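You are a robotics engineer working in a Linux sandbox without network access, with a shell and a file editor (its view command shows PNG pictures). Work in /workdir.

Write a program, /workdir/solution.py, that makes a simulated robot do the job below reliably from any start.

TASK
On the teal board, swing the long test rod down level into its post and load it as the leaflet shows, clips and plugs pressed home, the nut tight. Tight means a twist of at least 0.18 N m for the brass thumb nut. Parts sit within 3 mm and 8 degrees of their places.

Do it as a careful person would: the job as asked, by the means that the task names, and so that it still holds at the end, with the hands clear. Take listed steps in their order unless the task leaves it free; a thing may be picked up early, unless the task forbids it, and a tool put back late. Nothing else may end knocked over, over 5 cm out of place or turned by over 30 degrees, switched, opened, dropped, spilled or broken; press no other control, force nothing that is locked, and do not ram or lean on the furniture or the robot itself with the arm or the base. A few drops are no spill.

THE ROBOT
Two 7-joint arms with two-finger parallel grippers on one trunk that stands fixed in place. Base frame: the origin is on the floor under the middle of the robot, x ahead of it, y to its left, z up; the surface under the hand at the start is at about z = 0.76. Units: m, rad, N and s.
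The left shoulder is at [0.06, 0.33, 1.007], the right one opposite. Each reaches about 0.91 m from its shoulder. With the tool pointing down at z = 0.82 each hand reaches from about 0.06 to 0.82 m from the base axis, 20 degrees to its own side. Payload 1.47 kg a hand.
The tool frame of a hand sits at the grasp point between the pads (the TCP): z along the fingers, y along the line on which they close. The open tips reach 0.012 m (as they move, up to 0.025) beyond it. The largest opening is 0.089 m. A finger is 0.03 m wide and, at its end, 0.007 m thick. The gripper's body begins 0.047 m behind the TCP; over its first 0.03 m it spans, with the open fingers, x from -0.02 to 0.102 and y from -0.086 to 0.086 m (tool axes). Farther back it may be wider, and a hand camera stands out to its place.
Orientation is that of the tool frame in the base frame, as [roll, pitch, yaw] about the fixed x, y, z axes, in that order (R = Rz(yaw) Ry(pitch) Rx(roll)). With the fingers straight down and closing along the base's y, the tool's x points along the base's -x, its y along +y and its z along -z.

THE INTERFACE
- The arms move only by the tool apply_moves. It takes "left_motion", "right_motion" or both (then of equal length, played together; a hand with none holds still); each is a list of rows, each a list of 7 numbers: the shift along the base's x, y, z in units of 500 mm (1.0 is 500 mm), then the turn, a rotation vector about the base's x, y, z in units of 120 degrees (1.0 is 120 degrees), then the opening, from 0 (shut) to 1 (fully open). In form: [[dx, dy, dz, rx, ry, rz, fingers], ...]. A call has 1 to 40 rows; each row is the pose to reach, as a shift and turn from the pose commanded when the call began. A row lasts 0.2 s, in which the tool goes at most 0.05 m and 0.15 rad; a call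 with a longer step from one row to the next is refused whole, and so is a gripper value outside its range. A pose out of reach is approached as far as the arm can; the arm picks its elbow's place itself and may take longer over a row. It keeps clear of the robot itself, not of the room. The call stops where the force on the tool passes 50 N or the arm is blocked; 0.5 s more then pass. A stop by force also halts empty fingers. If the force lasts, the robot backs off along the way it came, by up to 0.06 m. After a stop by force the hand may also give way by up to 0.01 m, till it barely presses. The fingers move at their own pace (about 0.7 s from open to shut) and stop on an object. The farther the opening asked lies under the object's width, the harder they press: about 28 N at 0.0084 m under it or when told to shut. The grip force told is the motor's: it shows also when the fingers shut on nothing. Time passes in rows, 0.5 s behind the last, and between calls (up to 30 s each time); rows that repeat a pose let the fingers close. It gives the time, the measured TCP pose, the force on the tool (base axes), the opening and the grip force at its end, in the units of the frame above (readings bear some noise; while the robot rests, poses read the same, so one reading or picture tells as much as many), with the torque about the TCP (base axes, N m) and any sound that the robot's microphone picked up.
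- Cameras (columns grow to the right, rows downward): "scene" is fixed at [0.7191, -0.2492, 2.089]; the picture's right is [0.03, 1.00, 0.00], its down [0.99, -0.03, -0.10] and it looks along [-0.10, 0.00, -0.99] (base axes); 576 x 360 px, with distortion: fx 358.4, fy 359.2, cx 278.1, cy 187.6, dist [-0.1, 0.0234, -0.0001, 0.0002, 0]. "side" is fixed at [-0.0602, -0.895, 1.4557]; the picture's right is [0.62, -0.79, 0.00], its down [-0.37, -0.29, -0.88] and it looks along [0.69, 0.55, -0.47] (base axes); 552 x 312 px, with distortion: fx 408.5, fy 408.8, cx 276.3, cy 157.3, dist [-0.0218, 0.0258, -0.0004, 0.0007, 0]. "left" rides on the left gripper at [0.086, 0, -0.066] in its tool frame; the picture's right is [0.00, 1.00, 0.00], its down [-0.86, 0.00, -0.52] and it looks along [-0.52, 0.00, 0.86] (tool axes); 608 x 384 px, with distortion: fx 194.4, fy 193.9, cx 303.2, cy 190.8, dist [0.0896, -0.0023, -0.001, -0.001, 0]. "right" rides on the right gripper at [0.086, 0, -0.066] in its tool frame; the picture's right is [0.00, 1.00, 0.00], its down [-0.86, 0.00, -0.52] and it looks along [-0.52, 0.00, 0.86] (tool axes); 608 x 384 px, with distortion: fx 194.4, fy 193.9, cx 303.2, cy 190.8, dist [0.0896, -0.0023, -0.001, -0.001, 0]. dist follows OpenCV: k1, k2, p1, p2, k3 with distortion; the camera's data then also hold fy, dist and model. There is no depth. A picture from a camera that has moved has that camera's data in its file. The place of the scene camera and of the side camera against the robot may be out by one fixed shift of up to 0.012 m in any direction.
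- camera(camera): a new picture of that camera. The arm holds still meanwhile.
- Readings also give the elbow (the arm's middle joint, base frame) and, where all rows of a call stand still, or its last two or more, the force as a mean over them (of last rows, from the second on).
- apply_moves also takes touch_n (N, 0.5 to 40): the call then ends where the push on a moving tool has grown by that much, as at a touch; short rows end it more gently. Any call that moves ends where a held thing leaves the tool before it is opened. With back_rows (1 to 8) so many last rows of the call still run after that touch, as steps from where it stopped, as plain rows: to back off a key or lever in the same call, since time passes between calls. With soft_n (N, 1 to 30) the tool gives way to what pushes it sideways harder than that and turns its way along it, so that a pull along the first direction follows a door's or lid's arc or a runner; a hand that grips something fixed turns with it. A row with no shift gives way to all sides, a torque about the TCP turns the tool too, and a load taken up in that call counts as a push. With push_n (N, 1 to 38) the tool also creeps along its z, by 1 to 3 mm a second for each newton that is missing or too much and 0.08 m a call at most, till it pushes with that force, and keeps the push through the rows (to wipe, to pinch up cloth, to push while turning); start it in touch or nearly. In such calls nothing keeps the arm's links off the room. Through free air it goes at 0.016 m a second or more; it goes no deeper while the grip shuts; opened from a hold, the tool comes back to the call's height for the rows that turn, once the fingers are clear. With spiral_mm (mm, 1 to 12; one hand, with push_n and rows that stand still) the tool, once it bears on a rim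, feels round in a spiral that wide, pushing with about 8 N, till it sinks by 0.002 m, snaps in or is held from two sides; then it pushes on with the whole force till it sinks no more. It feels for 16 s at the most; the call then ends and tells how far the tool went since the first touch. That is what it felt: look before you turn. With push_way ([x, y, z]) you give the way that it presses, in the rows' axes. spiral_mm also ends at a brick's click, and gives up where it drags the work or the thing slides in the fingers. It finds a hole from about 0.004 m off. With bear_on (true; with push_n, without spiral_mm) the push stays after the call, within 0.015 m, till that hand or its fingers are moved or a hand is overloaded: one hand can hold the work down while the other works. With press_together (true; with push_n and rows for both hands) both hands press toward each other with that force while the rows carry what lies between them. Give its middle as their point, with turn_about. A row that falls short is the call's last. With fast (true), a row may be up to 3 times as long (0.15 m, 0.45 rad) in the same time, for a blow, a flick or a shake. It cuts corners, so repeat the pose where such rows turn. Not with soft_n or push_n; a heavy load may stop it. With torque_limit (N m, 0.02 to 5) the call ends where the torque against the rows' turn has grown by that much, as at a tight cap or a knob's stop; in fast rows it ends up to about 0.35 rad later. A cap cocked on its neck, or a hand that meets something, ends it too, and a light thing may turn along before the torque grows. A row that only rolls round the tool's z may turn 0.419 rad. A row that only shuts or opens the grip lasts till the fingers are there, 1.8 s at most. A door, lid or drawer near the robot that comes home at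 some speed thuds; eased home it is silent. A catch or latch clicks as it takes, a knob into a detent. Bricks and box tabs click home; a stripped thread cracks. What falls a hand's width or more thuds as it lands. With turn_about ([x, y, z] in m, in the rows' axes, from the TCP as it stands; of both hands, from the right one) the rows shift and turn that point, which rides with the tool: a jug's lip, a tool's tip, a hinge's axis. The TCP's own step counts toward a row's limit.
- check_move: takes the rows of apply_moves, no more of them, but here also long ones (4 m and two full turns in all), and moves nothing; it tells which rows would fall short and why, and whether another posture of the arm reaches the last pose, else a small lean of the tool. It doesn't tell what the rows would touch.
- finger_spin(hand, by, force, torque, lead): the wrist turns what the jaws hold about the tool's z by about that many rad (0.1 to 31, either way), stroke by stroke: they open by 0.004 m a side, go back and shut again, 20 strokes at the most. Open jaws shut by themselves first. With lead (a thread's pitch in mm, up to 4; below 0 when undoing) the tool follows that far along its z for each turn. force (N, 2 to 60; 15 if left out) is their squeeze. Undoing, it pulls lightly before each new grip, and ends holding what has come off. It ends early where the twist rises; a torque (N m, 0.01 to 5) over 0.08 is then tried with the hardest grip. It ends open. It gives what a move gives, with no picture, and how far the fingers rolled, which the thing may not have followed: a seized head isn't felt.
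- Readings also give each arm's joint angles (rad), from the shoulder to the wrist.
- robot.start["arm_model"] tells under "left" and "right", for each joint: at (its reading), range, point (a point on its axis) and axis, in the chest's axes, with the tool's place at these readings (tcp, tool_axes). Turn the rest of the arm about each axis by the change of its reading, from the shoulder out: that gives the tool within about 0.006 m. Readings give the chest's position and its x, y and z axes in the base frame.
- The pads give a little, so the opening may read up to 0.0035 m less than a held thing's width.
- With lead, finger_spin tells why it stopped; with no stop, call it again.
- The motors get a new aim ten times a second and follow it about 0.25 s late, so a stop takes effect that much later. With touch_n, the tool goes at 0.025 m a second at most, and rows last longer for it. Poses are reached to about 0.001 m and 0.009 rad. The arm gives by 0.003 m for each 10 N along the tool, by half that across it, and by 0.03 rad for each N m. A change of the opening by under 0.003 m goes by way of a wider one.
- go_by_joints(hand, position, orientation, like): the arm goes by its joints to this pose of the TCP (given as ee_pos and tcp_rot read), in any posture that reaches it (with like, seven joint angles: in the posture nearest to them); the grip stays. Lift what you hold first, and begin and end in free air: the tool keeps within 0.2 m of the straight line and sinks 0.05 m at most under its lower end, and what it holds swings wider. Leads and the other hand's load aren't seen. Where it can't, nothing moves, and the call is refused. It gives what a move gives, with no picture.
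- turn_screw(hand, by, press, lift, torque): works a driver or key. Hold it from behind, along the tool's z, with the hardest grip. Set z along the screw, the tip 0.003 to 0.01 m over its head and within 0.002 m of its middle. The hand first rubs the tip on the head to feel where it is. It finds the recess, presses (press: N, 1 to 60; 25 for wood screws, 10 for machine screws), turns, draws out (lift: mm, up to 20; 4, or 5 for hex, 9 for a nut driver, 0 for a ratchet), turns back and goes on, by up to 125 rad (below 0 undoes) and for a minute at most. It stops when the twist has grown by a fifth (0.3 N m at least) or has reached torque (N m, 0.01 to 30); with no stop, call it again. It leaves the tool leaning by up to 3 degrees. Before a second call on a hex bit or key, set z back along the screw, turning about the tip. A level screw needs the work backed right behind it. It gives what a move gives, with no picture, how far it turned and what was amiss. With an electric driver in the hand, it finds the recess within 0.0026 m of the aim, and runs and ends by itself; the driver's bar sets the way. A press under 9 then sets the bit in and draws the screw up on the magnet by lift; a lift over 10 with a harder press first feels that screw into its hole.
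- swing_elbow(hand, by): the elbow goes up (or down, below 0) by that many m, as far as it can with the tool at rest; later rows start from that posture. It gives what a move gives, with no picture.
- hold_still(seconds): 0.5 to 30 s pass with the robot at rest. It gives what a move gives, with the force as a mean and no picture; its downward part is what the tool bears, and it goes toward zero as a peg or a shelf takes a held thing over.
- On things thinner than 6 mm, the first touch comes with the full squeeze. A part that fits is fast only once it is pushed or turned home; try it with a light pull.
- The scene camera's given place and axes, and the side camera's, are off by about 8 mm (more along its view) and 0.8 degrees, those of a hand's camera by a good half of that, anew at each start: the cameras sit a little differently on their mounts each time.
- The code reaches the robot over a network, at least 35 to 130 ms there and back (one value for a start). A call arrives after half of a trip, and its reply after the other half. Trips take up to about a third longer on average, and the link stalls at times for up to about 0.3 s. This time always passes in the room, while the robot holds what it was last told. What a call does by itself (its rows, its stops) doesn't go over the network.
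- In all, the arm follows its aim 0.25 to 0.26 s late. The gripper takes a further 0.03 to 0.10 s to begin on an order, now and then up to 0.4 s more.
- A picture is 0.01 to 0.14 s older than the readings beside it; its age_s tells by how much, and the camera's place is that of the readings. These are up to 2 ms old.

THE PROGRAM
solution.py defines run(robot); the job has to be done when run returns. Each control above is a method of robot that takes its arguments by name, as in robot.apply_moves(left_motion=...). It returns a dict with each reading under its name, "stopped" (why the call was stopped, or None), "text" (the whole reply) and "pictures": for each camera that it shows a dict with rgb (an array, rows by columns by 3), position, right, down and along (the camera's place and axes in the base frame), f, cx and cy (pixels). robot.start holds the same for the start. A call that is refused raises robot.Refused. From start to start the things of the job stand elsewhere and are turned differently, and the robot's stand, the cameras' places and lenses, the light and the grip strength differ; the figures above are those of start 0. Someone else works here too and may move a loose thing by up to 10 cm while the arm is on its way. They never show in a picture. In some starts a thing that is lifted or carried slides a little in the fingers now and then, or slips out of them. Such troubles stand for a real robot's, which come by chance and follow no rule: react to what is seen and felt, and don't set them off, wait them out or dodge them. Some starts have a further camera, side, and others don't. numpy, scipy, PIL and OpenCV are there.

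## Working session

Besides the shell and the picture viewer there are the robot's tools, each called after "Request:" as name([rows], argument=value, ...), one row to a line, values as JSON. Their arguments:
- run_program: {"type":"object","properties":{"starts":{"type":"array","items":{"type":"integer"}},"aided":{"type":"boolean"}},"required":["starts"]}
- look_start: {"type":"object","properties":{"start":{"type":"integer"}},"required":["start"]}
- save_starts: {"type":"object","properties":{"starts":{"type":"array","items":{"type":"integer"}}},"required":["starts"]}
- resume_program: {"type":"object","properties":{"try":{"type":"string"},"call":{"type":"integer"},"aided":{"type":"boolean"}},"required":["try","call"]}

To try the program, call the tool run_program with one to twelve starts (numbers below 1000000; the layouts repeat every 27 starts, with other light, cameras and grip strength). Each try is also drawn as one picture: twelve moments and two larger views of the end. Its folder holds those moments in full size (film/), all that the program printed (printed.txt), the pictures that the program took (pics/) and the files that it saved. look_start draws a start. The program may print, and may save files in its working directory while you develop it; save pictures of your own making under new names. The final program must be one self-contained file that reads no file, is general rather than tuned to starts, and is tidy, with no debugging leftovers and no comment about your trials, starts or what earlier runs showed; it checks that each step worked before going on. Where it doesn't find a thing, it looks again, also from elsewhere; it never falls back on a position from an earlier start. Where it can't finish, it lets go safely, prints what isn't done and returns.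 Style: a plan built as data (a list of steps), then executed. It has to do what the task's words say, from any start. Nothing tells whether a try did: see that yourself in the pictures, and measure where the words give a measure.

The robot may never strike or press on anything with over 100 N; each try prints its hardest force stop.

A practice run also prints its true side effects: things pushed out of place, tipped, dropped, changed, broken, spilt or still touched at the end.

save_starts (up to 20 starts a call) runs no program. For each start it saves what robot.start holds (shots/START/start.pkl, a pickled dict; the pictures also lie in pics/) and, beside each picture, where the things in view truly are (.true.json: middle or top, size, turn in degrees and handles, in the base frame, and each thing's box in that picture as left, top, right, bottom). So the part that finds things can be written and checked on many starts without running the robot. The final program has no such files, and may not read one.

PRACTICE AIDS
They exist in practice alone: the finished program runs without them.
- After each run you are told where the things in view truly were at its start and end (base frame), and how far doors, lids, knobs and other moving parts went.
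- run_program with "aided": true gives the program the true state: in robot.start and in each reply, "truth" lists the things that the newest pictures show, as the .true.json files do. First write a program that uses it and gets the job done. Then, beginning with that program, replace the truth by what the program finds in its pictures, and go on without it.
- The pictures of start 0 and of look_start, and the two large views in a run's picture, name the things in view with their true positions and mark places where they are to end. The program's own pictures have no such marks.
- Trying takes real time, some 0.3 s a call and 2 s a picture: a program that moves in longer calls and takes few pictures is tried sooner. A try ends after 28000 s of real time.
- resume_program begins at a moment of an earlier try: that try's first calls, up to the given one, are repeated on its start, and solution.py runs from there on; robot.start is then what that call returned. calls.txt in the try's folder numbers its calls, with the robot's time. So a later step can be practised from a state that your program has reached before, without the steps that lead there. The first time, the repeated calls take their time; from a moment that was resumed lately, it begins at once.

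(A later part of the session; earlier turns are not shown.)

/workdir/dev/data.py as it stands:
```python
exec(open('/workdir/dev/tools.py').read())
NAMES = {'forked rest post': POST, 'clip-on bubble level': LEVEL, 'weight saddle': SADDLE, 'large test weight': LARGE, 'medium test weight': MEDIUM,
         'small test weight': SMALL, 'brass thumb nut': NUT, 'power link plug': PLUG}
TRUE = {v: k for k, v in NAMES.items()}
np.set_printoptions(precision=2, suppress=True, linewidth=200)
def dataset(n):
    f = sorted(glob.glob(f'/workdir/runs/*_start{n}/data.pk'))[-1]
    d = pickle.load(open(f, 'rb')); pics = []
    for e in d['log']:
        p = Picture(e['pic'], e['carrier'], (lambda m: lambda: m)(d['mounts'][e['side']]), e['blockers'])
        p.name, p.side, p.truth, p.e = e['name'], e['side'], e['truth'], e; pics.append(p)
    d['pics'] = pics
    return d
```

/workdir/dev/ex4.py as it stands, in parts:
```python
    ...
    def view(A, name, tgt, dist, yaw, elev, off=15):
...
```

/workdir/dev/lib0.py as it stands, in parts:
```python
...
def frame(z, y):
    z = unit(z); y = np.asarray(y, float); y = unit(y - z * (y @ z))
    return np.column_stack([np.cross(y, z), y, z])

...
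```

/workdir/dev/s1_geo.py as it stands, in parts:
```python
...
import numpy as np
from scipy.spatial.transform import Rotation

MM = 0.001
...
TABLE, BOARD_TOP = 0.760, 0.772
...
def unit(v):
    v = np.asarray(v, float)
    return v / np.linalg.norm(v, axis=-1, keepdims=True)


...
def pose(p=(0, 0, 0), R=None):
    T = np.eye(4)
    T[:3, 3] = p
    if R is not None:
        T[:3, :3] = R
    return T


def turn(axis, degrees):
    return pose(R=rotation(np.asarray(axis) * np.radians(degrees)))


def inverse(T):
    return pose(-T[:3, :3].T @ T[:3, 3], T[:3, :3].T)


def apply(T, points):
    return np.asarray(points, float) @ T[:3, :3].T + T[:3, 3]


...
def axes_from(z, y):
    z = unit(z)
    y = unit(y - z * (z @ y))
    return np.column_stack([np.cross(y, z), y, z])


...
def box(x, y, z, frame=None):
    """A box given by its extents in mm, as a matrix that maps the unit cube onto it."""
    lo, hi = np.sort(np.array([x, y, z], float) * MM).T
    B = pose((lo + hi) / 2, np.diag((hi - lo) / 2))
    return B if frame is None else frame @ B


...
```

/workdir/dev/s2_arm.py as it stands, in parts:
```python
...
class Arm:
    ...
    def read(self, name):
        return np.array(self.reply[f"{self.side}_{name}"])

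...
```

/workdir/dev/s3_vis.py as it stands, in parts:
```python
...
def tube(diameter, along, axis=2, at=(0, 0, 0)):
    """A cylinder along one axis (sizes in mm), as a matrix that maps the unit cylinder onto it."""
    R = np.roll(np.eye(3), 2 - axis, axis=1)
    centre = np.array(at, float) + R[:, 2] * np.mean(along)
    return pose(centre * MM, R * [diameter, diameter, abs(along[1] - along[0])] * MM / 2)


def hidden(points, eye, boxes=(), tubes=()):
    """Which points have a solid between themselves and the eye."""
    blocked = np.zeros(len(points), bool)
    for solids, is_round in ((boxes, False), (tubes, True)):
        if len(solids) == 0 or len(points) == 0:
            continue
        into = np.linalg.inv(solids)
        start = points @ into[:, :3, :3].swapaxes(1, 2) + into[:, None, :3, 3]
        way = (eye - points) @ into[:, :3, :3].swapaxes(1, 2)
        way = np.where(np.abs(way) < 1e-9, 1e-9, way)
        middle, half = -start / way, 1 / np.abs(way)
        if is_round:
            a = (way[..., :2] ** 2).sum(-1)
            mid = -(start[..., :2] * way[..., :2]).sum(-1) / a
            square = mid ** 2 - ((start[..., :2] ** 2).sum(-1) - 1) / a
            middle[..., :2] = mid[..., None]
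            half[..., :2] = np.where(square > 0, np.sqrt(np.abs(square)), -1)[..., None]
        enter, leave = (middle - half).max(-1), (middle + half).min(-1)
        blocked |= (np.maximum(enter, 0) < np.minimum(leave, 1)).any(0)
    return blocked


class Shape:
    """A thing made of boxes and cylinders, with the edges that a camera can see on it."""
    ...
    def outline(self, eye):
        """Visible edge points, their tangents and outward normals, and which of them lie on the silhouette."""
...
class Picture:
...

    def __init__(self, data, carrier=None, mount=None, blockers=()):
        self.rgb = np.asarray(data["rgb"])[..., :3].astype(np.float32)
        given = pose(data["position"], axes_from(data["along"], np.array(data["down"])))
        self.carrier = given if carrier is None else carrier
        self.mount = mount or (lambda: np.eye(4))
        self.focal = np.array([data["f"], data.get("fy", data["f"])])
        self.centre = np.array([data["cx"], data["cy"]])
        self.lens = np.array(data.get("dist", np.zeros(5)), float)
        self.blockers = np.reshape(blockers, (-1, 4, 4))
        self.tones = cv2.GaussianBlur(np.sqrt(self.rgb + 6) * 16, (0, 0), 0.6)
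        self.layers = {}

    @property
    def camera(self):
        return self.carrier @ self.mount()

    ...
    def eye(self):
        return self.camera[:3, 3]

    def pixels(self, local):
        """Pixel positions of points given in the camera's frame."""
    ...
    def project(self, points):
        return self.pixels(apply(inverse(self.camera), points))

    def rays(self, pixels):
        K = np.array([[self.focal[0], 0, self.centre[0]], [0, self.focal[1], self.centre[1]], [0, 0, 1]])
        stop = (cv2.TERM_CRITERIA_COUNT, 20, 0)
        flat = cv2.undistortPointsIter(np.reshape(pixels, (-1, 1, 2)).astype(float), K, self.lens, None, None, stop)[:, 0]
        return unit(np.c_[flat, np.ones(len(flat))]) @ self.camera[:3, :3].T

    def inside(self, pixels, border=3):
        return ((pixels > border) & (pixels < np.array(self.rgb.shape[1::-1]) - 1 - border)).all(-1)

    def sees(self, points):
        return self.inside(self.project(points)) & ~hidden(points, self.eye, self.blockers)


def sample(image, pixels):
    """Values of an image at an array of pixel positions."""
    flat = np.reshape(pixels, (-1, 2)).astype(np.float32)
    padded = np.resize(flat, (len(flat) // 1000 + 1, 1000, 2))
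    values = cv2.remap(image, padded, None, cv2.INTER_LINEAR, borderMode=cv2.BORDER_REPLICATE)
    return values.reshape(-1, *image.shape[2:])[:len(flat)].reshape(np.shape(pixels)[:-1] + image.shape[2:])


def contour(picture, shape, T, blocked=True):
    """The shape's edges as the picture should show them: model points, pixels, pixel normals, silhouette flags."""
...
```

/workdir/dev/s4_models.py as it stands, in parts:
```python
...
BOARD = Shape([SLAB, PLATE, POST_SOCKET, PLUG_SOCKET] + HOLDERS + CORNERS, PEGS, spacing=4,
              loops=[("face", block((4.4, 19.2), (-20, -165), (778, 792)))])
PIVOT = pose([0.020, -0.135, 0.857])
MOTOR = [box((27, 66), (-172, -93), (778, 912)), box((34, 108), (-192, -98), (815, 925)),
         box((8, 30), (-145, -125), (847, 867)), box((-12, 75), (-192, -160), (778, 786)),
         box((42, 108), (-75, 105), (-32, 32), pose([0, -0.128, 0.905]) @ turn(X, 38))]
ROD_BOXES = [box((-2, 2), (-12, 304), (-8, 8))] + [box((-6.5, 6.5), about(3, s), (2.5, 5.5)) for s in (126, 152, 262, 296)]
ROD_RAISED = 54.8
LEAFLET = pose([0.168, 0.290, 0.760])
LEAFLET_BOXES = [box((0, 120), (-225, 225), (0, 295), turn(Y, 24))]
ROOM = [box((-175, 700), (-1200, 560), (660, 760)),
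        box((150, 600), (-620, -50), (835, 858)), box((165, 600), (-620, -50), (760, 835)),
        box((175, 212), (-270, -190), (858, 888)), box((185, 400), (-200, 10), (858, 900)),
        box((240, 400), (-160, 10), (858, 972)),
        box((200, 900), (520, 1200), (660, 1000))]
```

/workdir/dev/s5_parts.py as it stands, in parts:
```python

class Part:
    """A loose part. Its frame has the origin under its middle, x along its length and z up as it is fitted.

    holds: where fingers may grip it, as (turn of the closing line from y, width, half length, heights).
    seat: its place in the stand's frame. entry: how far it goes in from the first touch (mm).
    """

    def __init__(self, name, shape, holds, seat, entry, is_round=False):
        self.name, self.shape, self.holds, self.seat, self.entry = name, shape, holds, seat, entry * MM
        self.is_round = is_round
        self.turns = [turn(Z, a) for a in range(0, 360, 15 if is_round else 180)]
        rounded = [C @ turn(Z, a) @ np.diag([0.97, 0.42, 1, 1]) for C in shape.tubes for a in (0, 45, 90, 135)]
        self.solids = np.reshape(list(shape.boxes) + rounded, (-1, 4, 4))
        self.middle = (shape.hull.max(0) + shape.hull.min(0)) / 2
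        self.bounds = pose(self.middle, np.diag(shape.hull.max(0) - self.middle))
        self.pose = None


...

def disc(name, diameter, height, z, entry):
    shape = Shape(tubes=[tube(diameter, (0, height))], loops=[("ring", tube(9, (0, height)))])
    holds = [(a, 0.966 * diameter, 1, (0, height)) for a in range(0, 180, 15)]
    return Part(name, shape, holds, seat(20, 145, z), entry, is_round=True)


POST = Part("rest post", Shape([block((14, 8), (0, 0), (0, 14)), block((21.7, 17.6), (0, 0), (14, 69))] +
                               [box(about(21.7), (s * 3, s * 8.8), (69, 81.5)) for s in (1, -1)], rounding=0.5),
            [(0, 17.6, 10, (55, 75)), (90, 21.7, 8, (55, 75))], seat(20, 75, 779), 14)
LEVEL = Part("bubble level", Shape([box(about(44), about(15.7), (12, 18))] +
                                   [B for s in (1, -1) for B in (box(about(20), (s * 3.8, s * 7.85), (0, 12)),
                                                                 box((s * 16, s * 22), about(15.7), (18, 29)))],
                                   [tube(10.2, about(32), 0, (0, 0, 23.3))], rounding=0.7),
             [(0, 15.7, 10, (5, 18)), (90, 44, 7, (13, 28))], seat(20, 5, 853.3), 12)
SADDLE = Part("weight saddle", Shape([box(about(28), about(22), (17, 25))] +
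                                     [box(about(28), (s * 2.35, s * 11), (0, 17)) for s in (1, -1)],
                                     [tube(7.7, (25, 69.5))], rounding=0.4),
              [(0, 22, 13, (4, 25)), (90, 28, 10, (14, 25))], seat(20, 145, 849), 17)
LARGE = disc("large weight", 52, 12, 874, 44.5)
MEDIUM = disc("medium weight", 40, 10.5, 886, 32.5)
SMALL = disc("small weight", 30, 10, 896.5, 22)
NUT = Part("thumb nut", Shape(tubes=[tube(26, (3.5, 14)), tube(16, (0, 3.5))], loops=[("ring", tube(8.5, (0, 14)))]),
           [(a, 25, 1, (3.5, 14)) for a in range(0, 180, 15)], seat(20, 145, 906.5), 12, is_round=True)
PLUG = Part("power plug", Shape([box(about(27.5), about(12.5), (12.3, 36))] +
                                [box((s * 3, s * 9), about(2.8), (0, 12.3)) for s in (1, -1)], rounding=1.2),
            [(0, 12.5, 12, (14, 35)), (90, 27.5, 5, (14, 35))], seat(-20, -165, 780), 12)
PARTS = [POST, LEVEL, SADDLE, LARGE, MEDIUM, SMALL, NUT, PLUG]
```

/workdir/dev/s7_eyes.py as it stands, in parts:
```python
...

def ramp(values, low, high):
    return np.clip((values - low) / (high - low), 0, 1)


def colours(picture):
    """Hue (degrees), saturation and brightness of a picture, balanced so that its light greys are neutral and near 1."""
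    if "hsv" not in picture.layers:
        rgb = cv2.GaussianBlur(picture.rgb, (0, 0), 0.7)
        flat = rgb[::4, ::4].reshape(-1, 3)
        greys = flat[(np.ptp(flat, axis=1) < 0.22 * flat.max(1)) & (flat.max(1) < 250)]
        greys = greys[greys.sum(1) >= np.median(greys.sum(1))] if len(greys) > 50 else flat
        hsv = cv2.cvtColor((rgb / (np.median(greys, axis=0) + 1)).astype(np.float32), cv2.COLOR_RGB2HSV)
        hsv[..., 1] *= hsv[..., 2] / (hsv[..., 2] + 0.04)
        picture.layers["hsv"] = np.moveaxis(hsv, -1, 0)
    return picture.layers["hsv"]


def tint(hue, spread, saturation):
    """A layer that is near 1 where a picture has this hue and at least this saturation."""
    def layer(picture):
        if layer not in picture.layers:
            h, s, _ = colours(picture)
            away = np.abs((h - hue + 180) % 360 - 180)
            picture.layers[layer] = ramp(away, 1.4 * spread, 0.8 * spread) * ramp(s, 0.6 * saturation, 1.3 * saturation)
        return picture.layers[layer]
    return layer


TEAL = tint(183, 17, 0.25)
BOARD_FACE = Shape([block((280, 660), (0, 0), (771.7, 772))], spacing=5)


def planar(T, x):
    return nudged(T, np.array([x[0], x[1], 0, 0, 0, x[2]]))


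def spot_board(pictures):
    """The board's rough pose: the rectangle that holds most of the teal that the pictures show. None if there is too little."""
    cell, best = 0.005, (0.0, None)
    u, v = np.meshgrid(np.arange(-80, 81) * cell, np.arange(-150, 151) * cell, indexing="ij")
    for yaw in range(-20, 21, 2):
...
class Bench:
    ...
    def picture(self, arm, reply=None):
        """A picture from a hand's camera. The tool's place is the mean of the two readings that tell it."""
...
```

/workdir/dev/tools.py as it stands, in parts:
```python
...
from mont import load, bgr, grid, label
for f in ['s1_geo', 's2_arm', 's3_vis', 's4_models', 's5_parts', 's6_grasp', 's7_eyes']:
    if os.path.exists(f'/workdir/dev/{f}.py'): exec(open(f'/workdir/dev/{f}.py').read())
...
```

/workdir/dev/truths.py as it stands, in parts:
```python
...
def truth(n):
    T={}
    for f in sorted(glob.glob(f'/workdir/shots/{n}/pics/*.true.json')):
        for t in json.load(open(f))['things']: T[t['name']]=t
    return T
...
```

View /workdir/view/a.png

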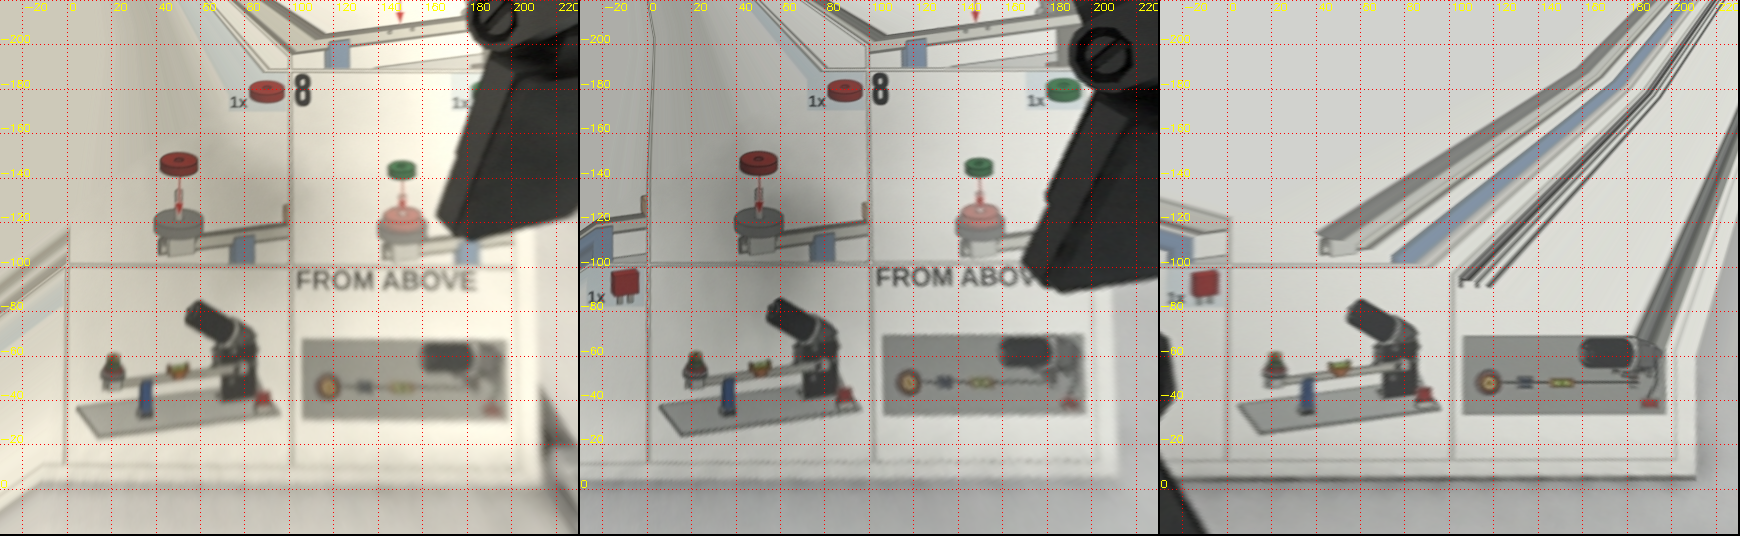

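```bash
cd /workdir
cat >> dev/data.py <<'E'
ALL = [n for n in range(54, 80) if n not in (74, 76)]
E
cat > dev/c1.py <<'E'
exec(open('/workdir/dev/data.py').read())
st = {}
for n in ALL:
    d = dataset(n)
    for p in d['pics'][2:]:
        hsv = np.moveaxis(colours(p), 0, -1)
        spots = [(part.name, np.array(p.truth[k]['centre']), r) for k, part, r in [(TRUE[q], q, r) for q, r in ((LARGE, .016), (MEDIUM, .012), (SMALL, .010), (NUT, .008), (PLUG, .006), (LEVEL, .008), (POST, .005), (SADDLE, .003))] if k in p.truth]
        spots += [('beige', apply(d['board'], [.05, .26, .785]), .002), ('beige', apply(d['board'], [-.045, .19, .776]), .002), ('teal', apply(d['board'], [-.065, 0, .772]), .01), ('table', apply(d['board'], [-.05, .42, .76]), .01)]
        for name, c, r in spots:
            if not p.sees(c[None])[0] or np.linalg.norm(c - p.eye) > .4: continue
            e1 = unit(np.cross(c - p.eye, Z)); e2 = unit(np.cross(c - p.eye, e1))
            px = p.project(c + r * np.array([np.cos(a) * e1 + np.sin(a) * e2 for a in np.arange(0, 6.28, .4)]))
            v = hsv[np.clip(px[:, 1].round().astype(int), 0, 383), np.clip(px[:, 0].round().astype(int), 0, 607)].copy(); v[:, 0] = (v[:, 0] + 60) % 360 - 60
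            st.setdefault(name, []).append(np.median(v, 0))
for k, v in st.items():
    q = np.percentile(v, [2, 10, 50, 90, 98], axis=0); print(f'{k:14s}', len(v), 'h', q[:, 0].round(), 's', q[:, 1], 'v', q[:, 2])
E
python3 dev/c1.py
```

```text
large weight   159 h [188. 201. 219. 228. 238.] s [0.02 0.04 0.06 0.09 0.16] v [0.23 0.3  0.43 0.59 0.71]
thumb nut      165 h [40. 41. 43. 54. 61.] s [0.37 0.51 0.6  0.64 0.66] v [0.37 0.51 0.82 1.77 1.98]
power plug     141 h [-1.  0.  2.  3. 46.] s [0.39 0.49 0.67 0.76 0.78] v [0.41 0.5  0.84 1.23 1.37]
bubble level   156 h [22. 24. 31. 71. 76.] s [0.5  0.58 0.68 0.75 0.78] v [0.29 0.41 0.7  1.02 1.2 ]
rest post      138 h [216. 216. 218. 221. 222.] s [0.52 0.56 0.65 0.69 0.71] v [0.34 0.36 0.42 0.59 0.83]
teal           160 h [172. 186. 189. 191. 192.] s [0.38 0.39 0.41 0.43 0.44] v [0.3  0.43 0.73 0.88 1.04]
small weight   169 h [134. 135. 138. 142. 151.] s [0.31 0.34 0.45 0.52 0.55] v [0.36 0.45 0.67 0.9  1.01]
beige          355 h [42. 45. 49. 64. 74.] s [0.09 0.11 0.15 0.18 0.2 ] v [0.29 0.42 0.91 1.13 1.39]
medium weight  177 h [-0.  1.  2.  3.  5.] s [0.31 0.45 0.57 0.65 0.67] v [0.37 0.62 0.93 1.2  1.41]
weight saddle  132 h [ 73. 130. 183. 202. 209.] s [0.01 0.02 0.05 0.14 0.17] v [0.36 0.4  0.51 0.67 1.04]
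table          107 h [ -1.  17. 166. 237. 259.] s [0.   0.   0.01 0.01 0.03] v [0.82 0.96 1.03 1.17 1.31]
```

```bash
cd /workdir/dev; python3 - <<'E'
s = open('s7_eyes.py').read()
i, j = s.index('def ramp('), s.index('TEAL = ')
colour = s[i:j]
s = s[:i] + s[j:]
s = s.replace('TEAL = tint(183, 17, 0.25)\n', '')
open('s7_eyes.py', 'w').write(s)
v = open('s3_vis.py').read().rstrip('\n') + '\n\n\n'
v += '''def ramp(values, low, high):
    return np.clip((values - low) / (high - low), 0, 1)


def per_picture(compute):
    """Keep what a function of a picture has worked out with that picture."""
    def kept(picture, *arguments):
        if (compute, arguments) not in picture.layers:
            picture.layers[compute, arguments] = compute(picture, *arguments)
        return picture.layers[compute, arguments]
    return kept


@per_picture
def colours(picture):
    """Hue (degrees), saturation and brightness of a picture, balanced so that its light greys are neutral and near 1."""
    rgb = cv2.GaussianBlur(picture.rgb, (0, 0), 0.7)
    flat = rgb[::4, ::4].reshape(-1, 3)
    greys = flat[(np.ptp(flat, axis=1) < 0.22 * flat.max(1)) & (flat.max(1) < 250)]
    greys = greys[greys.sum(1) >= np.median(greys.sum(1))] if len(greys) > 50 else flat
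    hsv = cv2.cvtColor((rgb / (np.median(greys, axis=0) + 1)).astype(np.float32), cv2.COLOR_RGB2HSV)
    hsv[..., 1] *= hsv[..., 2] / (hsv[..., 2] + 0.04)
    return np.moveaxis(hsv, -1, 0)


def tint(saturation, *bands):
    """A layer that is near 1 where a picture has at least this saturation and a hue in one of the (middle, spread) bands."""
    @per_picture
    def layer(picture):
        h, s, _ = colours(picture)
        hues = [ramp(np.abs((h - hue + 180) % 360 - 180), 1.4 * spread, 0.8 * spread) for hue, spread in bands]
        return np.max(hues, axis=0) * ramp(s, 0.6 * saturation, 1.3 * saturation)
    return layer


@per_picture
def slate(picture):
    """A layer that is near 1 where a picture is dark grey."""
    _, s, v = colours(picture)
    return ramp(s, 0.3, 0.18) * ramp(v, 0.85, 0.6)


TEAL, RED, GREEN, BLUE = tint(0.25, (185, 17)), tint(0.32, (1, 11)), tint(0.26, (137, 20)), tint(0.42, (218, 13))
BRASS, ORANGE_AND_LIME = tint(0.32, (49, 12)), tint(0.4, (25, 9), (78, 13))
'''
open('s3_vis.py', 'w').write(v)
v = open('s3_vis.py').read()
v = v.replace('''def hidden(points, eye, boxes=(), tubes=()):
    """Which points have a solid between themselves and the eye."""
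    blocked = np.zeros(len(points), bool)
''', '''def open_share(points, eye, boxes=(), tubes=()):
    """How much of the line from the eye to each point is free before it meets a solid (1 if all of it)."""
    share = np.ones(len(points))
''').replace('''        blocked |= (np.maximum(enter, 0) < np.minimum(leave, 1)).any(0)
    return blocked
''', '''        share = np.minimum(share, np.where(np.maximum(enter, 0) < np.minimum(leave, 1), 1 - leave, 1).min(0))
    return share


def hidden(points, eye, boxes=(), tubes=()):
    return open_share(points, eye, boxes, tubes) < 1
''')
v = v.replace('''        self.focal = np.array([data["f"], data.get("fy", data["f"])])
        self.centre = np.array([data["cx"], data["cy"]])
        self.lens = np.array(data.get("dist", np.zeros(5)), float)
''', '''        self.focal = np.float32([data["f"], data.get("fy", data["f"])])
        self.centre = np.float32([data["cx"], data["cy"]])
        self.lens = np.float32(data.get("dist", np.zeros(5)))
''').replace('''        K = np.array([[self.focal[0], 0, self.centre[0]], [0, self.focal[1], self.centre[1]], [0, 0, 1]])''',
'''        K = np.array([[self.focal[0], 0, self.centre[0]], [0, self.focal[1], self.centre[1]], [0, 0, 1]], float)''')
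open('s3_vis.py', 'w').write(v)

p = open('s5_parts.py').read()
p = p.replace('''    seat: its place in the stand's frame. entry: how far it goes in from the first touch (mm).
    """

    def __init__(self, name, shape, holds, seat, entry, is_round=False):
        self.name, self.shape, self.holds, self.seat, self.entry = name, shape, holds, seat, entry * MM
        self.is_round = is_round
''', '''    seat: its place in the stand's frame. entry: how far it goes in from the first touch (mm).
    """

    def __init__(self, name, colour, shape, holds, seat, entry, is_round=False):
        self.name, self.colour, self.shape, self.holds = name, colour, shape, holds
        self.seat, self.entry, self.is_round = seat, entry * MM, is_round
''').replace('        self.pose = None\n', '''        self.corners = shape.hull[ConvexHull(shape.hull).vertices]
        self.rests = resting_poses(self.corners, self.middle)
''').replace('''def disc(name, diameter, height, z, entry):
    shape = Shape(tubes=[tube(diameter, (0, height))], loops=[("ring", tube(9, (0, height)))])''', '''def bore(diameter, height):
    """The two rims of a hole along z."""
    return [("ring", tube(diameter, (0, height)) @ turn(X, flip)) for flip in (0, 180)]


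def disc(name, colour, diameter, height, z, entry):
    shape = Shape(tubes=[tube(diameter, (0, height))], loops=bore(9, height))''').replace('return Part(name, shape,', 'return Part(name, colour, shape,')
for a, b in [('"rest post",', 'BLUE'), ('"bubble level",', 'ORANGE_AND_LIME'), ('"weight saddle",', 'None'), ('"large weight",', 'slate'), ('"medium weight",', 'RED'), ('"small weight",', 'GREEN'), ('"thumb nut",', 'BRASS'), ('"power plug",', 'RED')]:
    p = p.replace(a, f'{a} {b},')
p = p.replace('loops=[("ring", tube(8.5, (0, 14)))]', 'loops=bore(8.5, 14)')
p = p.replace('class Part:', '''def resting_poses(corners, middle):
    """The turns that put a flat side of the corners' hull underneath with the middle above it, upright first."""
    downs = [-Z]
    for plane in ConvexHull(corners).equations:
        side = corners[np.abs(corners @ plane[:3] + plane[3]) < 0.3 * MM] - middle
        flat = np.float32(side @ axes_from(plane[:3], np.array([0.3, 0.5, 0.7]))[:, :2] / MM)
        if cv2.pointPolygonTest(cv2.convexHull(flat), (0, 0), True) > 0.3 and max(np.dot(downs, plane[:3])) < 0.99:
            downs.append(plane[:3])
    return np.array([Rotation.align_vectors([-Z], [down])[0].as_matrix() for down in downs])


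class Part:''')
open('s5_parts.py', 'w').write(p)
g = open('s1_geo.py').read().replace('from scipy.spatial.transform', 'from scipy.spatial import ConvexHull\nfrom scipy.spatial.transform')
open('s1_geo.py', 'w').write(g)
E
python3 -c "
exec(open('/workdir/dev/data.py').read())
for p in PARTS: print(p.name, len(p.corners), len(p.shape.points), [(-R[2]).round(2).tolist() for R in p.rests][:12], len(p.rests))
"
```

```text
rest post 36 504 [[-0.0, -0.0, -1.0], [-0.0, -1.0, -0.0], [0.0, 1.0, -0.0], [0.0, -0.0, 1.0], [1.0, -0.0, -0.0], [-1.0, -0.0, -0.0]] 6
bubble level 36 506 [[-0.0, -0.0, -1.0], [-0.71, -0.0, -0.71], [-1.0, -0.0, -0.0], [-0.0, -1.0, -0.0], [0.71, -0.0, -0.71], [0.0, -0.0, 1.0], [1.0, -0.0, -0.0], [0.0, 1.0, -0.0]] 8
weight saddle 32 440 [[-0.0, -0.0, -1.0], [0.98, -0.0, 0.22], [-0.0, -0.99, 0.16], [-0.98, -0.0, 0.22], [0.0, 0.99, 0.16], [0.0, -0.0, 1.0]] 6
large weight 108 252 [[-0.0, -0.0, -1.0], [0.45, -0.89, -0.0], [1.0, -0.06, -0.0], [0.98, 0.17, 0.0], [0.45, 0.89, -0.0], [-0.64, -0.77, 0.0], [0.12, -0.99, 0.0], [0.96, -0.29, 0.0], [0.64, -0.77, 0.0], [0.8, 0.6, 0.0], [0.64, 0.77, 0.0], [0.23, 0.97, 0.0]] 25
medium weight 83 202 [[-0.0, -0.0, -1.0], [-1.0, -0.04, 0.01], [-0.75, -0.66, -0.01], [-0.02, -1.0, 0.01], [-0.52, -0.85, -0.01], [0.55, 0.83, -0.01], [0.67, 0.74, -0.01], [0.42, 0.91, -0.01], [1.0, 0.08, -0.01], [-0.97, 0.26, 0.01], [-0.99, 0.11, 0.01], [-0.88, -0.47, 0.01]] 40
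small weight 62 160 [[-0.0, -0.0, -1.0], [0.87, 0.49, 0.0], [-0.35, 0.94, -0.0], [-1.0, 0.0, -0.0], [-0.82, 0.57, -0.0], [-0.98, -0.2, -0.0], [-0.69, -0.72, 0.0], [0.87, -0.49, -0.0], [0.76, 0.65, 0.0], [0.25, 0.97, -0.0], [0.99, 0.1, -0.0], [0.95, 0.3, -0.0]] 33
thumb nut 71 208 [[-0.0, -0.0, -1.0], [0.84, -0.55, -0.0], [0.84, 0.55, -0.0], [-0.89, -0.45, 0.0], [0.06, -1.0, -0.0], [-0.17, -0.98, -0.0], [-0.77, -0.64, 0.0], [0.69, -0.73, -0.0], [0.29, -0.96, 0.0], [0.5, -0.87, 0.0], [0.29, 0.96, 0.0], [0.99, -0.12, -0.0]] 29
power plug 32 216 [[-0.0, -0.0, -1.0], [0.0, 1.0, -0.0], [-1.0, -0.0, -0.0], [0.0, -0.0, 1.0], [-0.0, -1.0, -0.0], [1.0, -0.0, -0.0]] 6
```

```bash
cd /workdir/dev; python3 - <<'E'
p = open('s5_parts.py').read()
i, j = p.index('def resting_poses'), p.index('class Part:')
p = p[:i] + p[j:]
p = p.replace('''        self.corners = shape.hull[ConvexHull(shape.hull).vertices]
        self.rests = resting_poses(self.corners, self.middle)
''', '')
open('s5_parts.py', 'w').write(p)
g = open('s1_geo.py').read().replace('from scipy.spatial import ConvexHull\n', '')
open('s1_geo.py', 'w').write(g)
v = open('s3_vis.py').read()
v = v.replace('''    def __init__(self, data, carrier=None, mount=None, blockers=()):''', '''    def __init__(self, data, carrier=None, mount=None):''')
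v = v.replace('''        self.blockers = np.reshape(blockers, (-1, 4, 4))
        self.tones''', '''        self.tones''').replace('''        self.layers = {}

''', '''        self.furnish([], [])

    def furnish(self, blockers, known):
        """Say which boxes may hide things in this picture, and which (shape, pose) pairs explain edges in it."""
        self.blockers, self.known, self.layers = np.reshape(blockers, (-1, 4, 4)), known, {}

''')
open('s3_vis.py', 'w').write(v)
E
cat > s6_find.py <<'E'


# ---------------------------------------------------------------- finding parts in pictures

SIDES = np.array([turn(axis, angle)[:3, :3] for axis, angle in ((X, 0), (X, 90), (Y, 90), (X, 180))])
TABLE_AREA = (-0.18, 0.33), (-0.52, 0.54)


@per_picture
def depths(picture):
    """For each pixel, how far the camera can see (along its axis) before one of the blockers."""
    rows, columns = np.array(picture.rgb.shape[:2]) // 4
    rays = picture.rays(np.dstack(np.meshgrid(np.arange(columns), np.arange(rows))) * 4 + 1.5)
    far = open_share(picture.eye + rays, picture.eye, picture.blockers) * (rays @ picture.camera[:3, 2])
    far = cv2.resize(np.float32(far).reshape(rows, columns), picture.rgb.shape[1::-1], interpolation=cv2.INTER_NEAREST)
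    return cv2.copyMakeBorder(far[2:-2, 2:-2], 2, 2, 2, 2, cv2.BORDER_CONSTANT, value=0)


@per_picture
def strange_edges(picture):
    """The edges that nothing known explains, as strength times (cos, sin) of twice their direction."""
    gx, gy = (cv2.Sobel(picture.tones, cv2.CV_32F, 1 - i, i, scale=1 / 8) for i in (0, 1))
    doubled = np.dstack([(gx * gx - gy * gy).sum(2), 2 * (gx * gy).sum(2)])
    power = np.hypot(doubled[..., 0], doubled[..., 1]) + 1e-6
    slope = np.sqrt(power)
    noise = 1.5 * np.median(slope)
    strength = ramp(slope, noise, noise + 5) * ramp(slope / cv2.dilate(slope, np.ones((3, 3))), 0.55, 0.9)
    for shape, T in picture.known:
        _, at, normals, _ = contour(picture, shape, T)
        along = normals[:, ::-1] * [1, -1] * 0.6 * shape.spacing * picture.focal[0] / np.linalg.norm(picture.eye - T[:3, 3] - shape.points.mean(0))
        cv2.polylines(strength, np.int32(np.round(np.stack([at - along, at + along], 1))), False, 0, 2)
    return doubled * (strength / power)[..., None]


@per_picture
def edge_field(picture, blur):
    field = cv2.GaussianBlur(strange_edges(picture), (0, 0), blur) * (1.5 * blur)
    return field / np.maximum(np.hypot(field[..., :1], field[..., 1:]), 1)


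def clutter(picture):
    return np.hypot(*np.moveaxis(strange_edges(picture), -1, 0)) * (depths(picture) > 0.08)


@functools.lru_cache(None)
def outlines(part, count=96):
    """Directions all round a part, and for each so many of its visible edge points, their steps and silhouette flags."""
    k = np.arange(500) + 0.5
    z = 1 - k / 250
    directions = np.c_[np.sqrt(1 - z * z) * np.cos(2.4 * k), np.sqrt(1 - z * z) * np.sin(2.4 * k), z]
    table = []
    for direction in directions:
        points, tangents, out, rim = part.shape.outline(part.middle + 0.17 * direction)
        steps = tangents * np.sign((np.cross(tangents, direction) * out).sum(1, keepdims=True))
        picks = np.int32((np.arange(count) + 0.5) * len(points) / count)
        table.append(np.c_[points, steps * part.shape.spacing * len(points) / count, rim][picks])
    return np.float32(directions), np.float32(table)


def support(picture, edges, local, blur, colour=None):
    """For each camera-frame pose with its table of edges: the length (pixels) that the picture bears out, and that in view."""
    turned = np.float32(local[:, :3, :3].swapaxes(1, 2))
    points, steps, rim = edges[..., :3] @ turned + np.float32(local[:, None, :3, 3]), edges[..., 3:6] @ turned, edges[..., 6]
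    at, depth = picture.pixels(points), np.maximum(points[..., 2], 1e-3)
    ny, nx = (s * (steps[..., i] - points[..., i] / depth * steps[..., 2]) / depth * picture.focal[i] for i, s in ((0, -1), (1, 1)))
    length = np.hypot(nx, ny) + 1e-6
    nx, ny = nx / length, ny / length
    length *= (sample(depths(picture), at) > depth - 0.004) * (0.6 + 0.4 * rim)
    field = sample(edge_field(picture, blur), at)
    found = field[..., 0] * (nx * nx - ny * ny) + field[..., 1] * 2 * nx * ny
    if colour:
        paint, reach = cv2.GaussianBlur(colour(picture), (0, 0), 0.7 * blur), np.stack([nx, ny], -1) * (1 + blur)
        found = 0.6 * found + 0.8 * rim * (sample(paint, at - reach) - sample(paint, at + reach))
    return (found * length).sum(1), length.sum(1)


def match(pictures, part, poses, tolerance, stride=1):
    """How well the pictures show a part in each of these poses: a score, and the share of its edges that they bear out."""
    directions, table = outlines(part)
    found, length = np.zeros(len(poses)), np.full(len(poses), 1e-6)
    for picture in pictures:
        local = inverse(picture.camera) @ poses
        middles = local[:, :3, :3] @ part.middle + local[:, :3, 3]
        seen = np.nonzero(picture.inside(picture.pixels(middles), -20) & (middles[:, 2] > 0.02))[0]
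        if len(seen):
            blur = max(1.0, round(tolerance * picture.focal[0] / np.median(middles[seen, 2]) * 2) / 2)
            facing = np.argmax(np.float32(-middles[seen, None] @ local[seen, :3, :3])[:, 0] @ directions.T, 1)
            got = support(picture, table[facing, ::stride], local[seen], min(blur, 6.0), part.colour)
            found[seen] += got[0] * stride
            length[seen] += got[1] * stride
    return found - 0.25 * length, found / length


def ground(board, points):
    """The height of the table, the board or the stand's plate under each point."""
    x, y = np.moveaxis(apply(inverse(board), points)[..., :2], -1, 0)
    return TABLE + 0.012 * ((abs(x) < 0.14) & (abs(y) < 0.33)) + 0.006 * ((abs(x - 0.035) < 0.075) & (abs(y) < 0.195))


def resting(part, board, middles, turns):
    """Poses of a part with these turns and its middle over these points, lowered till it touches the ground."""
    hull = (part.shape.hull[::len(part.shape.hull) // 60] - part.middle) @ turns.swapaxes(1, 2)
    poses = np.tile(np.eye(4), (len(turns), 1, 1))
    poses[:, :3, :3], poses[:, :2, 3] = turns, middles[:, :2]
    poses[:, 2, 3] = (ground(board, poses[:, None, :3, 3] + hull) - hull[..., 2]).max(1)
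    poses[:, :3, 3] -= turns @ part.middle
    return poses


def likely_spots(pictures, part, board, area, taken):
    """The places in an area of the board's frame where the pictures show most of a part's colour, or of strange edges."""
    cell = 0.004
    x, y = np.meshgrid(*(np.arange(*span, cell) for span in area))
    points = apply(board, np.dstack([x, y, 0 * x]))
    points[..., 2] = ground(board, points) + 0.011
    votes, views = np.zeros(x.shape), np.full(x.shape, 0.3)
    for picture in pictures:
        local = apply(inverse(picture.camera), points)
        at = picture.pixels(local)
        weight = (sample(depths(picture), at) > local[..., 2]) * (local[..., 2] > 0.02) * np.minimum(1, 0.3 / (abs(local[..., 2]) + 1e-6)) ** 2
        votes += weight * sample(cv2.blur((part.colour or clutter)(picture), (3, 3)), at)
        views += weight
    heat = cv2.GaussianBlur(votes / views, (0, 0), 0.009 / cell)
    heat -= 0.7 * cv2.GaussianBlur(heat, (0, 0), 0.03 / cell)
    for middle in taken:
        heat[np.linalg.norm(points[..., :2] - middle[:2], axis=2) < 0.022] = 0
    peaks = (heat == cv2.dilate(heat, np.ones((7, 7)))) & (heat > max(0.01, 0.3 * heat.max()))
    return points[peaks][np.argsort(-heat[peaks])][:5 if part.colour else 16]


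def distinct(part, poses, scores, count, size):
    """The best poses, no two of them alike within about this size (m)."""
    order = np.argsort(-scores)[:30 * count]
    length = poses[order, :3, 0] * (not part.is_round)
    marks = np.c_[poses[order, :3, :3] @ part.middle + poses[order, :3, 3], 0.015 * poses[order, :3, 2],
                  0.008 * (length[:, :, None] * length[:, None]).reshape(-1, 9)]
    kept = []
    while len(order) and len(kept) < count:
        kept.append(order[0])
        far = np.linalg.norm(marks - marks[0], axis=1) > size
        order, marks = order[far], marks[far]
    return poses[kept]


def search(pictures, part, board, spots, tries):
    """The resting poses of a part near the spots that fit the pictures best, by ever finer random trials."""
    rng = np.random.default_rng(0)
    count = tries * len(spots)
    yaws = Rotation.from_euler("z", rng.uniform(0, 2 * np.pi, (count, 1))).as_matrix()
    leans = rng.normal(size=(count, 3)) * rng.choice([0, 0.45], (count, 1), p=[0.6, 0.4])
    turns = Rotation.from_rotvec(leans).as_matrix() @ yaws @ SIDES[rng.choice(4, count, p=[0.4, 0.35, 0.2, 0.05])]
    poses = resting(part, board, np.repeat(spots, tries, 0) + rng.normal(0, 0.004 if part.colour else 0.008, (count, 3)), turns)
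    for tolerance, keep, trials in ((3.0, 60, 60), (2.2, 24, 100), (1.4, 10, 200), (0.9, 6, 0)):
        scores = match(pictures, part, poses, tolerance * MM, 2 if tolerance > 2 else 1)[0]
        poses = distinct(part, poses, scores, keep, 0.003 + tolerance * MM)
        if trials:
            poses = np.repeat(poses, trials, 0)
            jitter = rng.normal(size=(len(poses), 6)) * tolerance * MM * rng.choice([0, 0.4, 1], (len(poses), 1), p=[0.05, 0.45, 0.5])
            jitter[::2, 3:5] = 0
            turns = Rotation.from_rotvec(jitter[:, 3:] / 0.02).as_matrix() @ poses[:, :3, :3]
            poses = resting(part, board, poses[:, :3, :3] @ part.middle + poses[:, :3, 3] + jitter[:, :3], turns)
    return poses
E
git -C /workdir init -q 2>/dev/null; mv s6_grasp.py s8_grasp.py
sed -i "s/'s6_grasp', 's7_eyes'/'s6_find', 's7_eyes', 's8_grasp'/" tools.py
python3 - <<'E'
s = open('/workdir/dev/data.py').read()
s = s.replace("(d['mounts'][e['side']]), e['blockers'])", "(d['mounts'][e['side']]))").replace("    d['pics'] = pics\n", """    d['pics'] = pics
    t = pics[-1].truth['torque test leaflet']
    d['leaflet'] = pose(np.array(t['centre']) * [1, 1, 0] + [0, 0, .76]) @ turn(Z, t['yaw'] + 90) @ pose([-.0965, 0, 0])
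    F = np.concatenate([d['board'] @ np.concatenate([MOTOR, ROOM, PIVOT @ turn(X, ROD_RAISED) @ np.array(ROD_BOXES), BOARD.cores[0]]), d['leaflet'] @ np.array(LEAFLET_BOXES)])
    for p in pics: p.furnish(np.concatenate([p.e['blockers'][:11], F]), [(BOARD, d['board'])])
""")
open('/workdir/dev/data.py', 'w').write(s)
s = open('/workdir/dev/s4_models.py').read()
s = s.replace('''LEAFLET_BOXES = [box((0, 120), (-225, 225), (0, 295), turn(Y, 24))]''', '''LEAFLET_BOXES = [box((-1, 6), (-211, 211), (0, 302), turn(Y, 28)), box((0, 60), (-150, 150), (60, 290), turn(Y, 28))]''')
open('/workdir/dev/s4_models.py', 'w').write(s)
E
cat > f1.py <<'E'
exec(open('/workdir/dev/data.py').read())
import time
for n in [int(a) for a in sys.argv[1:]] or ALL:
    d = dataset(n); ov = [p for p in d['pics'] if p.name == 'ov']; t0 = time.time(); taken = []; line = f'{n}'
    for part in [POST, LEVEL, MEDIUM, SMALL, NUT, PLUG, LARGE, SADDLE]:
        spots = likely_spots(ov, part, d['board'], TABLE_AREA, taken)
        if not len(spots): line += f' | {part.name[:5]} none'; continue
        T = search(ov, part, d['board'], spots, 1200)
        sc, share = match(ov, part, T, 0.9 * MM); c = apply(T[0], part.middle); taken.append(c)
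        true = np.array(ov[-1].truth[TRUE[part]]['centre']); err = np.linalg.norm(c - true) * 1000
        rank = np.argmin(np.linalg.norm(spots[:, :2] - true[:2], axis=1)); ds = np.linalg.norm(spots[rank, :2] - true[:2]) * 1000
        line += f' | {part.name.split()[-1 if "weight" not in part.name[3:] else 0][:4]} {err:.0f} {share[0]:.2f}' + (f' r{rank}/{ds:.0f}' if rank or ds > 10 else '') + (' !!' if err > 6 else '')
        for p in ov: p.furnish(p.blockers, p.known + [(part.shape, T[0])]) if 0 else None
    print(line, f'{time.time() - t0:.0f}s', flush=True)
E
python3 f1.py 54 55 57 60
```

```text
54 | post 36 0.16 r0/24 !! | leve 15 0.19 !! | medi 30 0.23 r1/2 !! | smal 22 0.27 !! | nut 30 0.12 !! | plug 639 0.25 !! | larg 502 0.00 !! | sadd 1 0.46 r5/10 11s
55 | post 106 0.11 r0/22 !! | leve 17 0.20 !! | medi 27 0.19 !! | smal 23 0.14 !! | nut 21 0.15 !! | plug 716 0.10 r1/5 !! | larg 489 0.49 !! | sadd 321 0.36 r11/16 !! 7s
57 | post 56 0.07 r0/28 !! | leve 11 0.12 !! | medi 484 0.48 !! | smal 20 0.17 !! | nut 20 0.15 !! | plug 22 0.50 r1/8 !! | larg 409 0.05 !! | sadd 1 0.42 r2/19 6s
60 | post 49 0.10 r0/28 !! | leve 13 0.22 !! | medi 94 0.30 !! | smal 23 0.22 !! | nut 21 0.12 !! | plug 18 0.23 r1/1 !! | larg 387 0.01 !! | sadd 162 0.42 r14/20 !! 6s
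```

```bash
cd /workdir/dev; sed -i 's/for i, s in ((0, -1), (1, 1)))/for i, s in ((0, 1), (1, -1)))/' s6_find.py; (python3 f1.py 54 55 56 57 58 59 60 61 62 63 64 65 > /tmp/o1 & python3 f1.py 66 67 68 69 70 71 72 73 75 77 78 79 > /tmp/o2; wait); cat /tmp/o1 /tmp/o2
```

```text
54 | post 7 0.33 r0/24 !! | leve 1 0.55 | medi 1 1.07 r1/2 | smal 1 0.78 | nut 4 0.64 | plug 1 0.64 | larg 1 0.80 | sadd 1 0.46 r7/10 16s
55 | post 4 0.55 r0/22 | leve 1 0.73 | medi 2 1.01 | smal 1 0.88 | nut 1 0.73 | plug 0 0.62 | larg 2 0.92 | sadd 393 0.47 r10/16 !! 14s
56 | post 3 0.48 r0/22 | leve 1 0.61 | medi 2 1.01 | smal 2 0.84 | nut 1 0.69 | plug 0 0.76 | larg 2 0.91 | sadd 2 0.48 r2/20 12s
57 | post 7 0.34 r0/28 !! | leve 2 0.48 | medi 1 0.97 | smal 1 0.79 | nut 1 0.79 | plug 463 0.39 !! | larg 2 0.90 | sadd 1 0.42 r2/19 12s
58 | post 5 0.45 r0/25 | leve 1 0.50 | medi 1 0.92 | smal 1 0.85 | nut 1 0.82 | plug 2 0.67 | larg 8 0.69 r4/22 !! | sadd 530 0.39 r7/15 !! 13s
59 | post 6 0.46 r0/22 | leve 2 0.57 | medi 1 0.96 | smal 1 0.80 | nut 1 0.81 | plug 1 0.90 | larg 1 0.88 | sadd 1 0.51 r9/14 12s
60 | post 11 0.38 r0/28 !! | leve 1 0.61 | medi 1 0.96 | smal 0 0.98 | nut 1 0.81 | plug 1 0.61 | larg 1 0.81 | sadd 2 0.41 r13/20 14s
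61 | post 7 0.51 r0/24 !! | leve 1 0.67 | medi 0 0.94 | smal 1 0.86 | nut 0 0.71 | plug 2 0.68 | larg 1 0.74 | sadd 1 0.38 r2/13 12s
62 | post 8 0.48 r0/25 !! | leve 1 0.59 | medi 2 0.94 | smal 2 0.82 | nut 8 0.84 !! | plug 1 0.57 | larg 1 0.82 | sadd 2 0.41 r1/7 15s
63 | post 8 0.45 r0/22 !! | leve 1 0.47 | medi 1 0.89 | smal 0 0.71 | nut 1 0.78 | plug 1 0.74 | larg 1 1.06 | sadd 0 0.34 r5/16 12s
64 | post 4 0.52 r0/24 | leve 1 0.70 | medi 2 0.97 | smal 2 0.78 | nut 1 0.77 | plug 1 0.76 | larg 2 1.14 | sadd 0 0.46 r3/19 16s
65 | post 4 0.48 r0/24 | leve 1 0.62 | medi 3 0.99 | smal 2 0.65 | nut 1 0.66 | plug 1 0.79 | larg 1 0.83 | sadd 0 0.52 r3/20 12s
66 | post 2 0.58 r0/22 | leve 1 0.65 | medi 1 1.05 | smal 2 0.83 | nut 1 0.79 | plug 0 0.91 | larg 2 0.85 | sadd 513 0.46 r3/15 !! 18s
67 | post 3 0.51 r0/22 | leve 1 0.66 | medi 1 0.88 | smal 1 0.87 | nut 1 0.76 | plug 2 0.67 | larg 2 0.91 | sadd 2 0.42 r2/15 14s
68 | post 2 0.51 r0/21 | leve 1 0.59 | medi 1 0.95 | smal 1 0.72 | nut 1 0.71 | plug 1 0.58 | larg 2 0.90 | sadd 471 0.44 r9/19 !! 14s
69 | post 8 0.48 r0/24 !! | leve 1 0.63 | medi 1 1.05 | smal 1 0.80 | nut 1 0.78 | plug 2 0.63 | larg 2 0.83 | sadd 1 0.46 r4/15 13s
70 | post 8 0.47 r0/22 !! | leve 1 0.66 | medi 1 0.87 | smal 2 0.81 | nut 1 0.79 | plug 1 0.79 | larg 1 0.89 | sadd 0 0.56 r15/10 12s
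71 | post 4 0.34 r0/28 | leve 1 0.62 | medi 2 1.02 | smal 2 0.82 | nut 1 0.81 | plug 2 0.76 | larg 2 0.87 | sadd 584 0.40 r4/28 !! 14s
72 | post 1 0.57 r0/17 | leve 1 0.62 | medi 2 1.04 | smal 1 0.79 | nut 1 0.81 | plug 2 0.68 | larg 2 0.94 | sadd 329 0.43 r2/19 !! 13s
73 | post 7 0.37 r0/22 !! | leve 1 0.66 | medi 1 0.91 | smal 1 0.81 | nut 1 0.80 | plug 1 0.68 | larg 2 0.93 | sadd 0 0.43 r10/8 13s
75 | post 7 0.44 r0/24 !! | leve 2 0.61 | medi 1 0.92 | smal 1 0.81 | nut 1 0.70 | plug 2 0.65 | larg 1 0.83 r0/11 | sadd 144 0.39 r4/24 !! 14s
77 | post 6 0.32 r0/27 | leve 1 0.73 | medi 1 1.02 | smal 1 0.77 | nut 0 0.69 | plug 2 0.68 | larg 0 0.75 | sadd 1 0.46 r7/12 13s
78 | post 3 0.37 r0/27 | leve 1 0.63 | medi 1 0.95 | smal 0 0.85 | nut 2 0.73 | plug 2 0.79 | larg 1 0.85 | sadd 535 0.45 r3/22 !! 15s
79 | post 4 0.48 r0/23 | leve 1 0.62 | medi 1 0.89 | smal 1 0.83 | nut 1 0.82 | plug 2 0.53 | larg 1 0.79 | sadd 72 0.61 r13/23 !! 12s
```

```bash
cd /workdir
cd dev; cat > f2.py <<'E'
exec(open('/workdir/dev/data.py').read())
import time
part = SADDLE
for n in [int(a) for a in sys.argv[1:]] or ALL:
    d = dataset(n); ov = [p for p in d['pics'] if p.name == 'ov']; B = d['board']
    taken = [np.array(ov[-1].truth[TRUE[q]]['centre']) for q in PARTS if q is not part]
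    true = np.array(ov[-1].truth[TRUE[part]]['centre'])
    Tt = search(ov, part, B, true[None], 4000); st = match(ov, part, Tt, 0.9 * MM)
    spots = likely_spots(ov, part, B, TABLE_AREA, taken)
    far = spots[np.linalg.norm(spots[:, :2] - true[:2], axis=1) > .06]
    T = search(ov, part, B, far, 1200); sf = match(ov, part, T, 0.9 * MM)
    print(n, f'true {st[0][0]:.0f} {st[1][0]:.2f} err {np.linalg.norm(apply(Tt[0], part.middle) - true) * 1000:.0f} | false {sf[0][0]:.0f} {sf[1][0]:.2f} at', (apply(inverse(B) @ T[0], part.middle) * 1000).round(), flush=True)
E
(python3 f2.py 54 55 56 57 58 59 60 61 62 63 64 65 > /tmp/o1 & python3 f2.py 66 67 68 69 70 71 72 73 75 77 78 79 > /tmp/o2; wait); cat /tmp/o1 /tmp/o2
```

```text
54 true 75 0.49 err 1 | false 48 0.47 at [ 155. -164.  778.]
55 true 95 0.42 err 1 | false 34 0.48 at [ 166. -168.  773.]
56 true 87 0.49 err 1 | false 46 0.46 at [ 154. -158.  774.]
57 true 205 0.43 err 1 | false 47 0.54 at [ 162. -154.  772.]
58 true 24 0.31 err 1 | false 43 0.36 at [  52. -188.  789.]
59 true 87 0.49 err 0 | false 60 0.45 at [ 153. -172.  773.]
60 true 111 0.42 err 1 | false 49 0.42 at [ 158. -158.  772.]
61 true 50 0.38 err 1 | false 40 0.43 at [ 154. -155.  773.]
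62 true 65 0.44 err 1 | false 40 0.40 at [ 154. -159.  776.]
63 true 40 0.35 err 0 | false 28 0.43 at [ 161. -155.  770.]
64 true 73 0.47 err 1 | false 41 0.37 at [ 153. -167.  774.]
65 true 159 0.49 err 0 | false 37 0.40 at [ 154. -179.  774.]
66 true 45 0.37 err 0 | false 47 0.46 at [ 156. -153.  774.]
67 true 73 0.46 err 1 | false 37 0.43 at [ 154. -166.  780.]
68 true 55 0.43 err 1 | false 48 0.48 at [ 154. -161.  778.]
69 true 80 0.46 err 1 | false 26 0.34 at [  56. -185.  793.]
70 true 127 0.55 err 0 | false 35 0.37 at [ 155. -174.  774.]
71 true 52 0.40 err 1 | false 47 0.42 at [ 160. -170.  774.]
72 true 50 0.39 err 1 | false 45 0.68 at [195. 305. 772.]
73 true 117 0.43 err 1 | false 37 0.61 at [ 170. -148.  777.]
75 true 97 0.37 err 1 | false 41 0.44 at [ 152. -170.  781.]
77 true 92 0.44 err 0 | false 24 0.43 at [ 158. -160.  776.]
78 true 59 0.41 err 1 | false 46 0.48 at [ 155. -160.  775.]
79 true 116 0.46 err 1 | false 43 0.44 at [ 153. -175.  773.]
```

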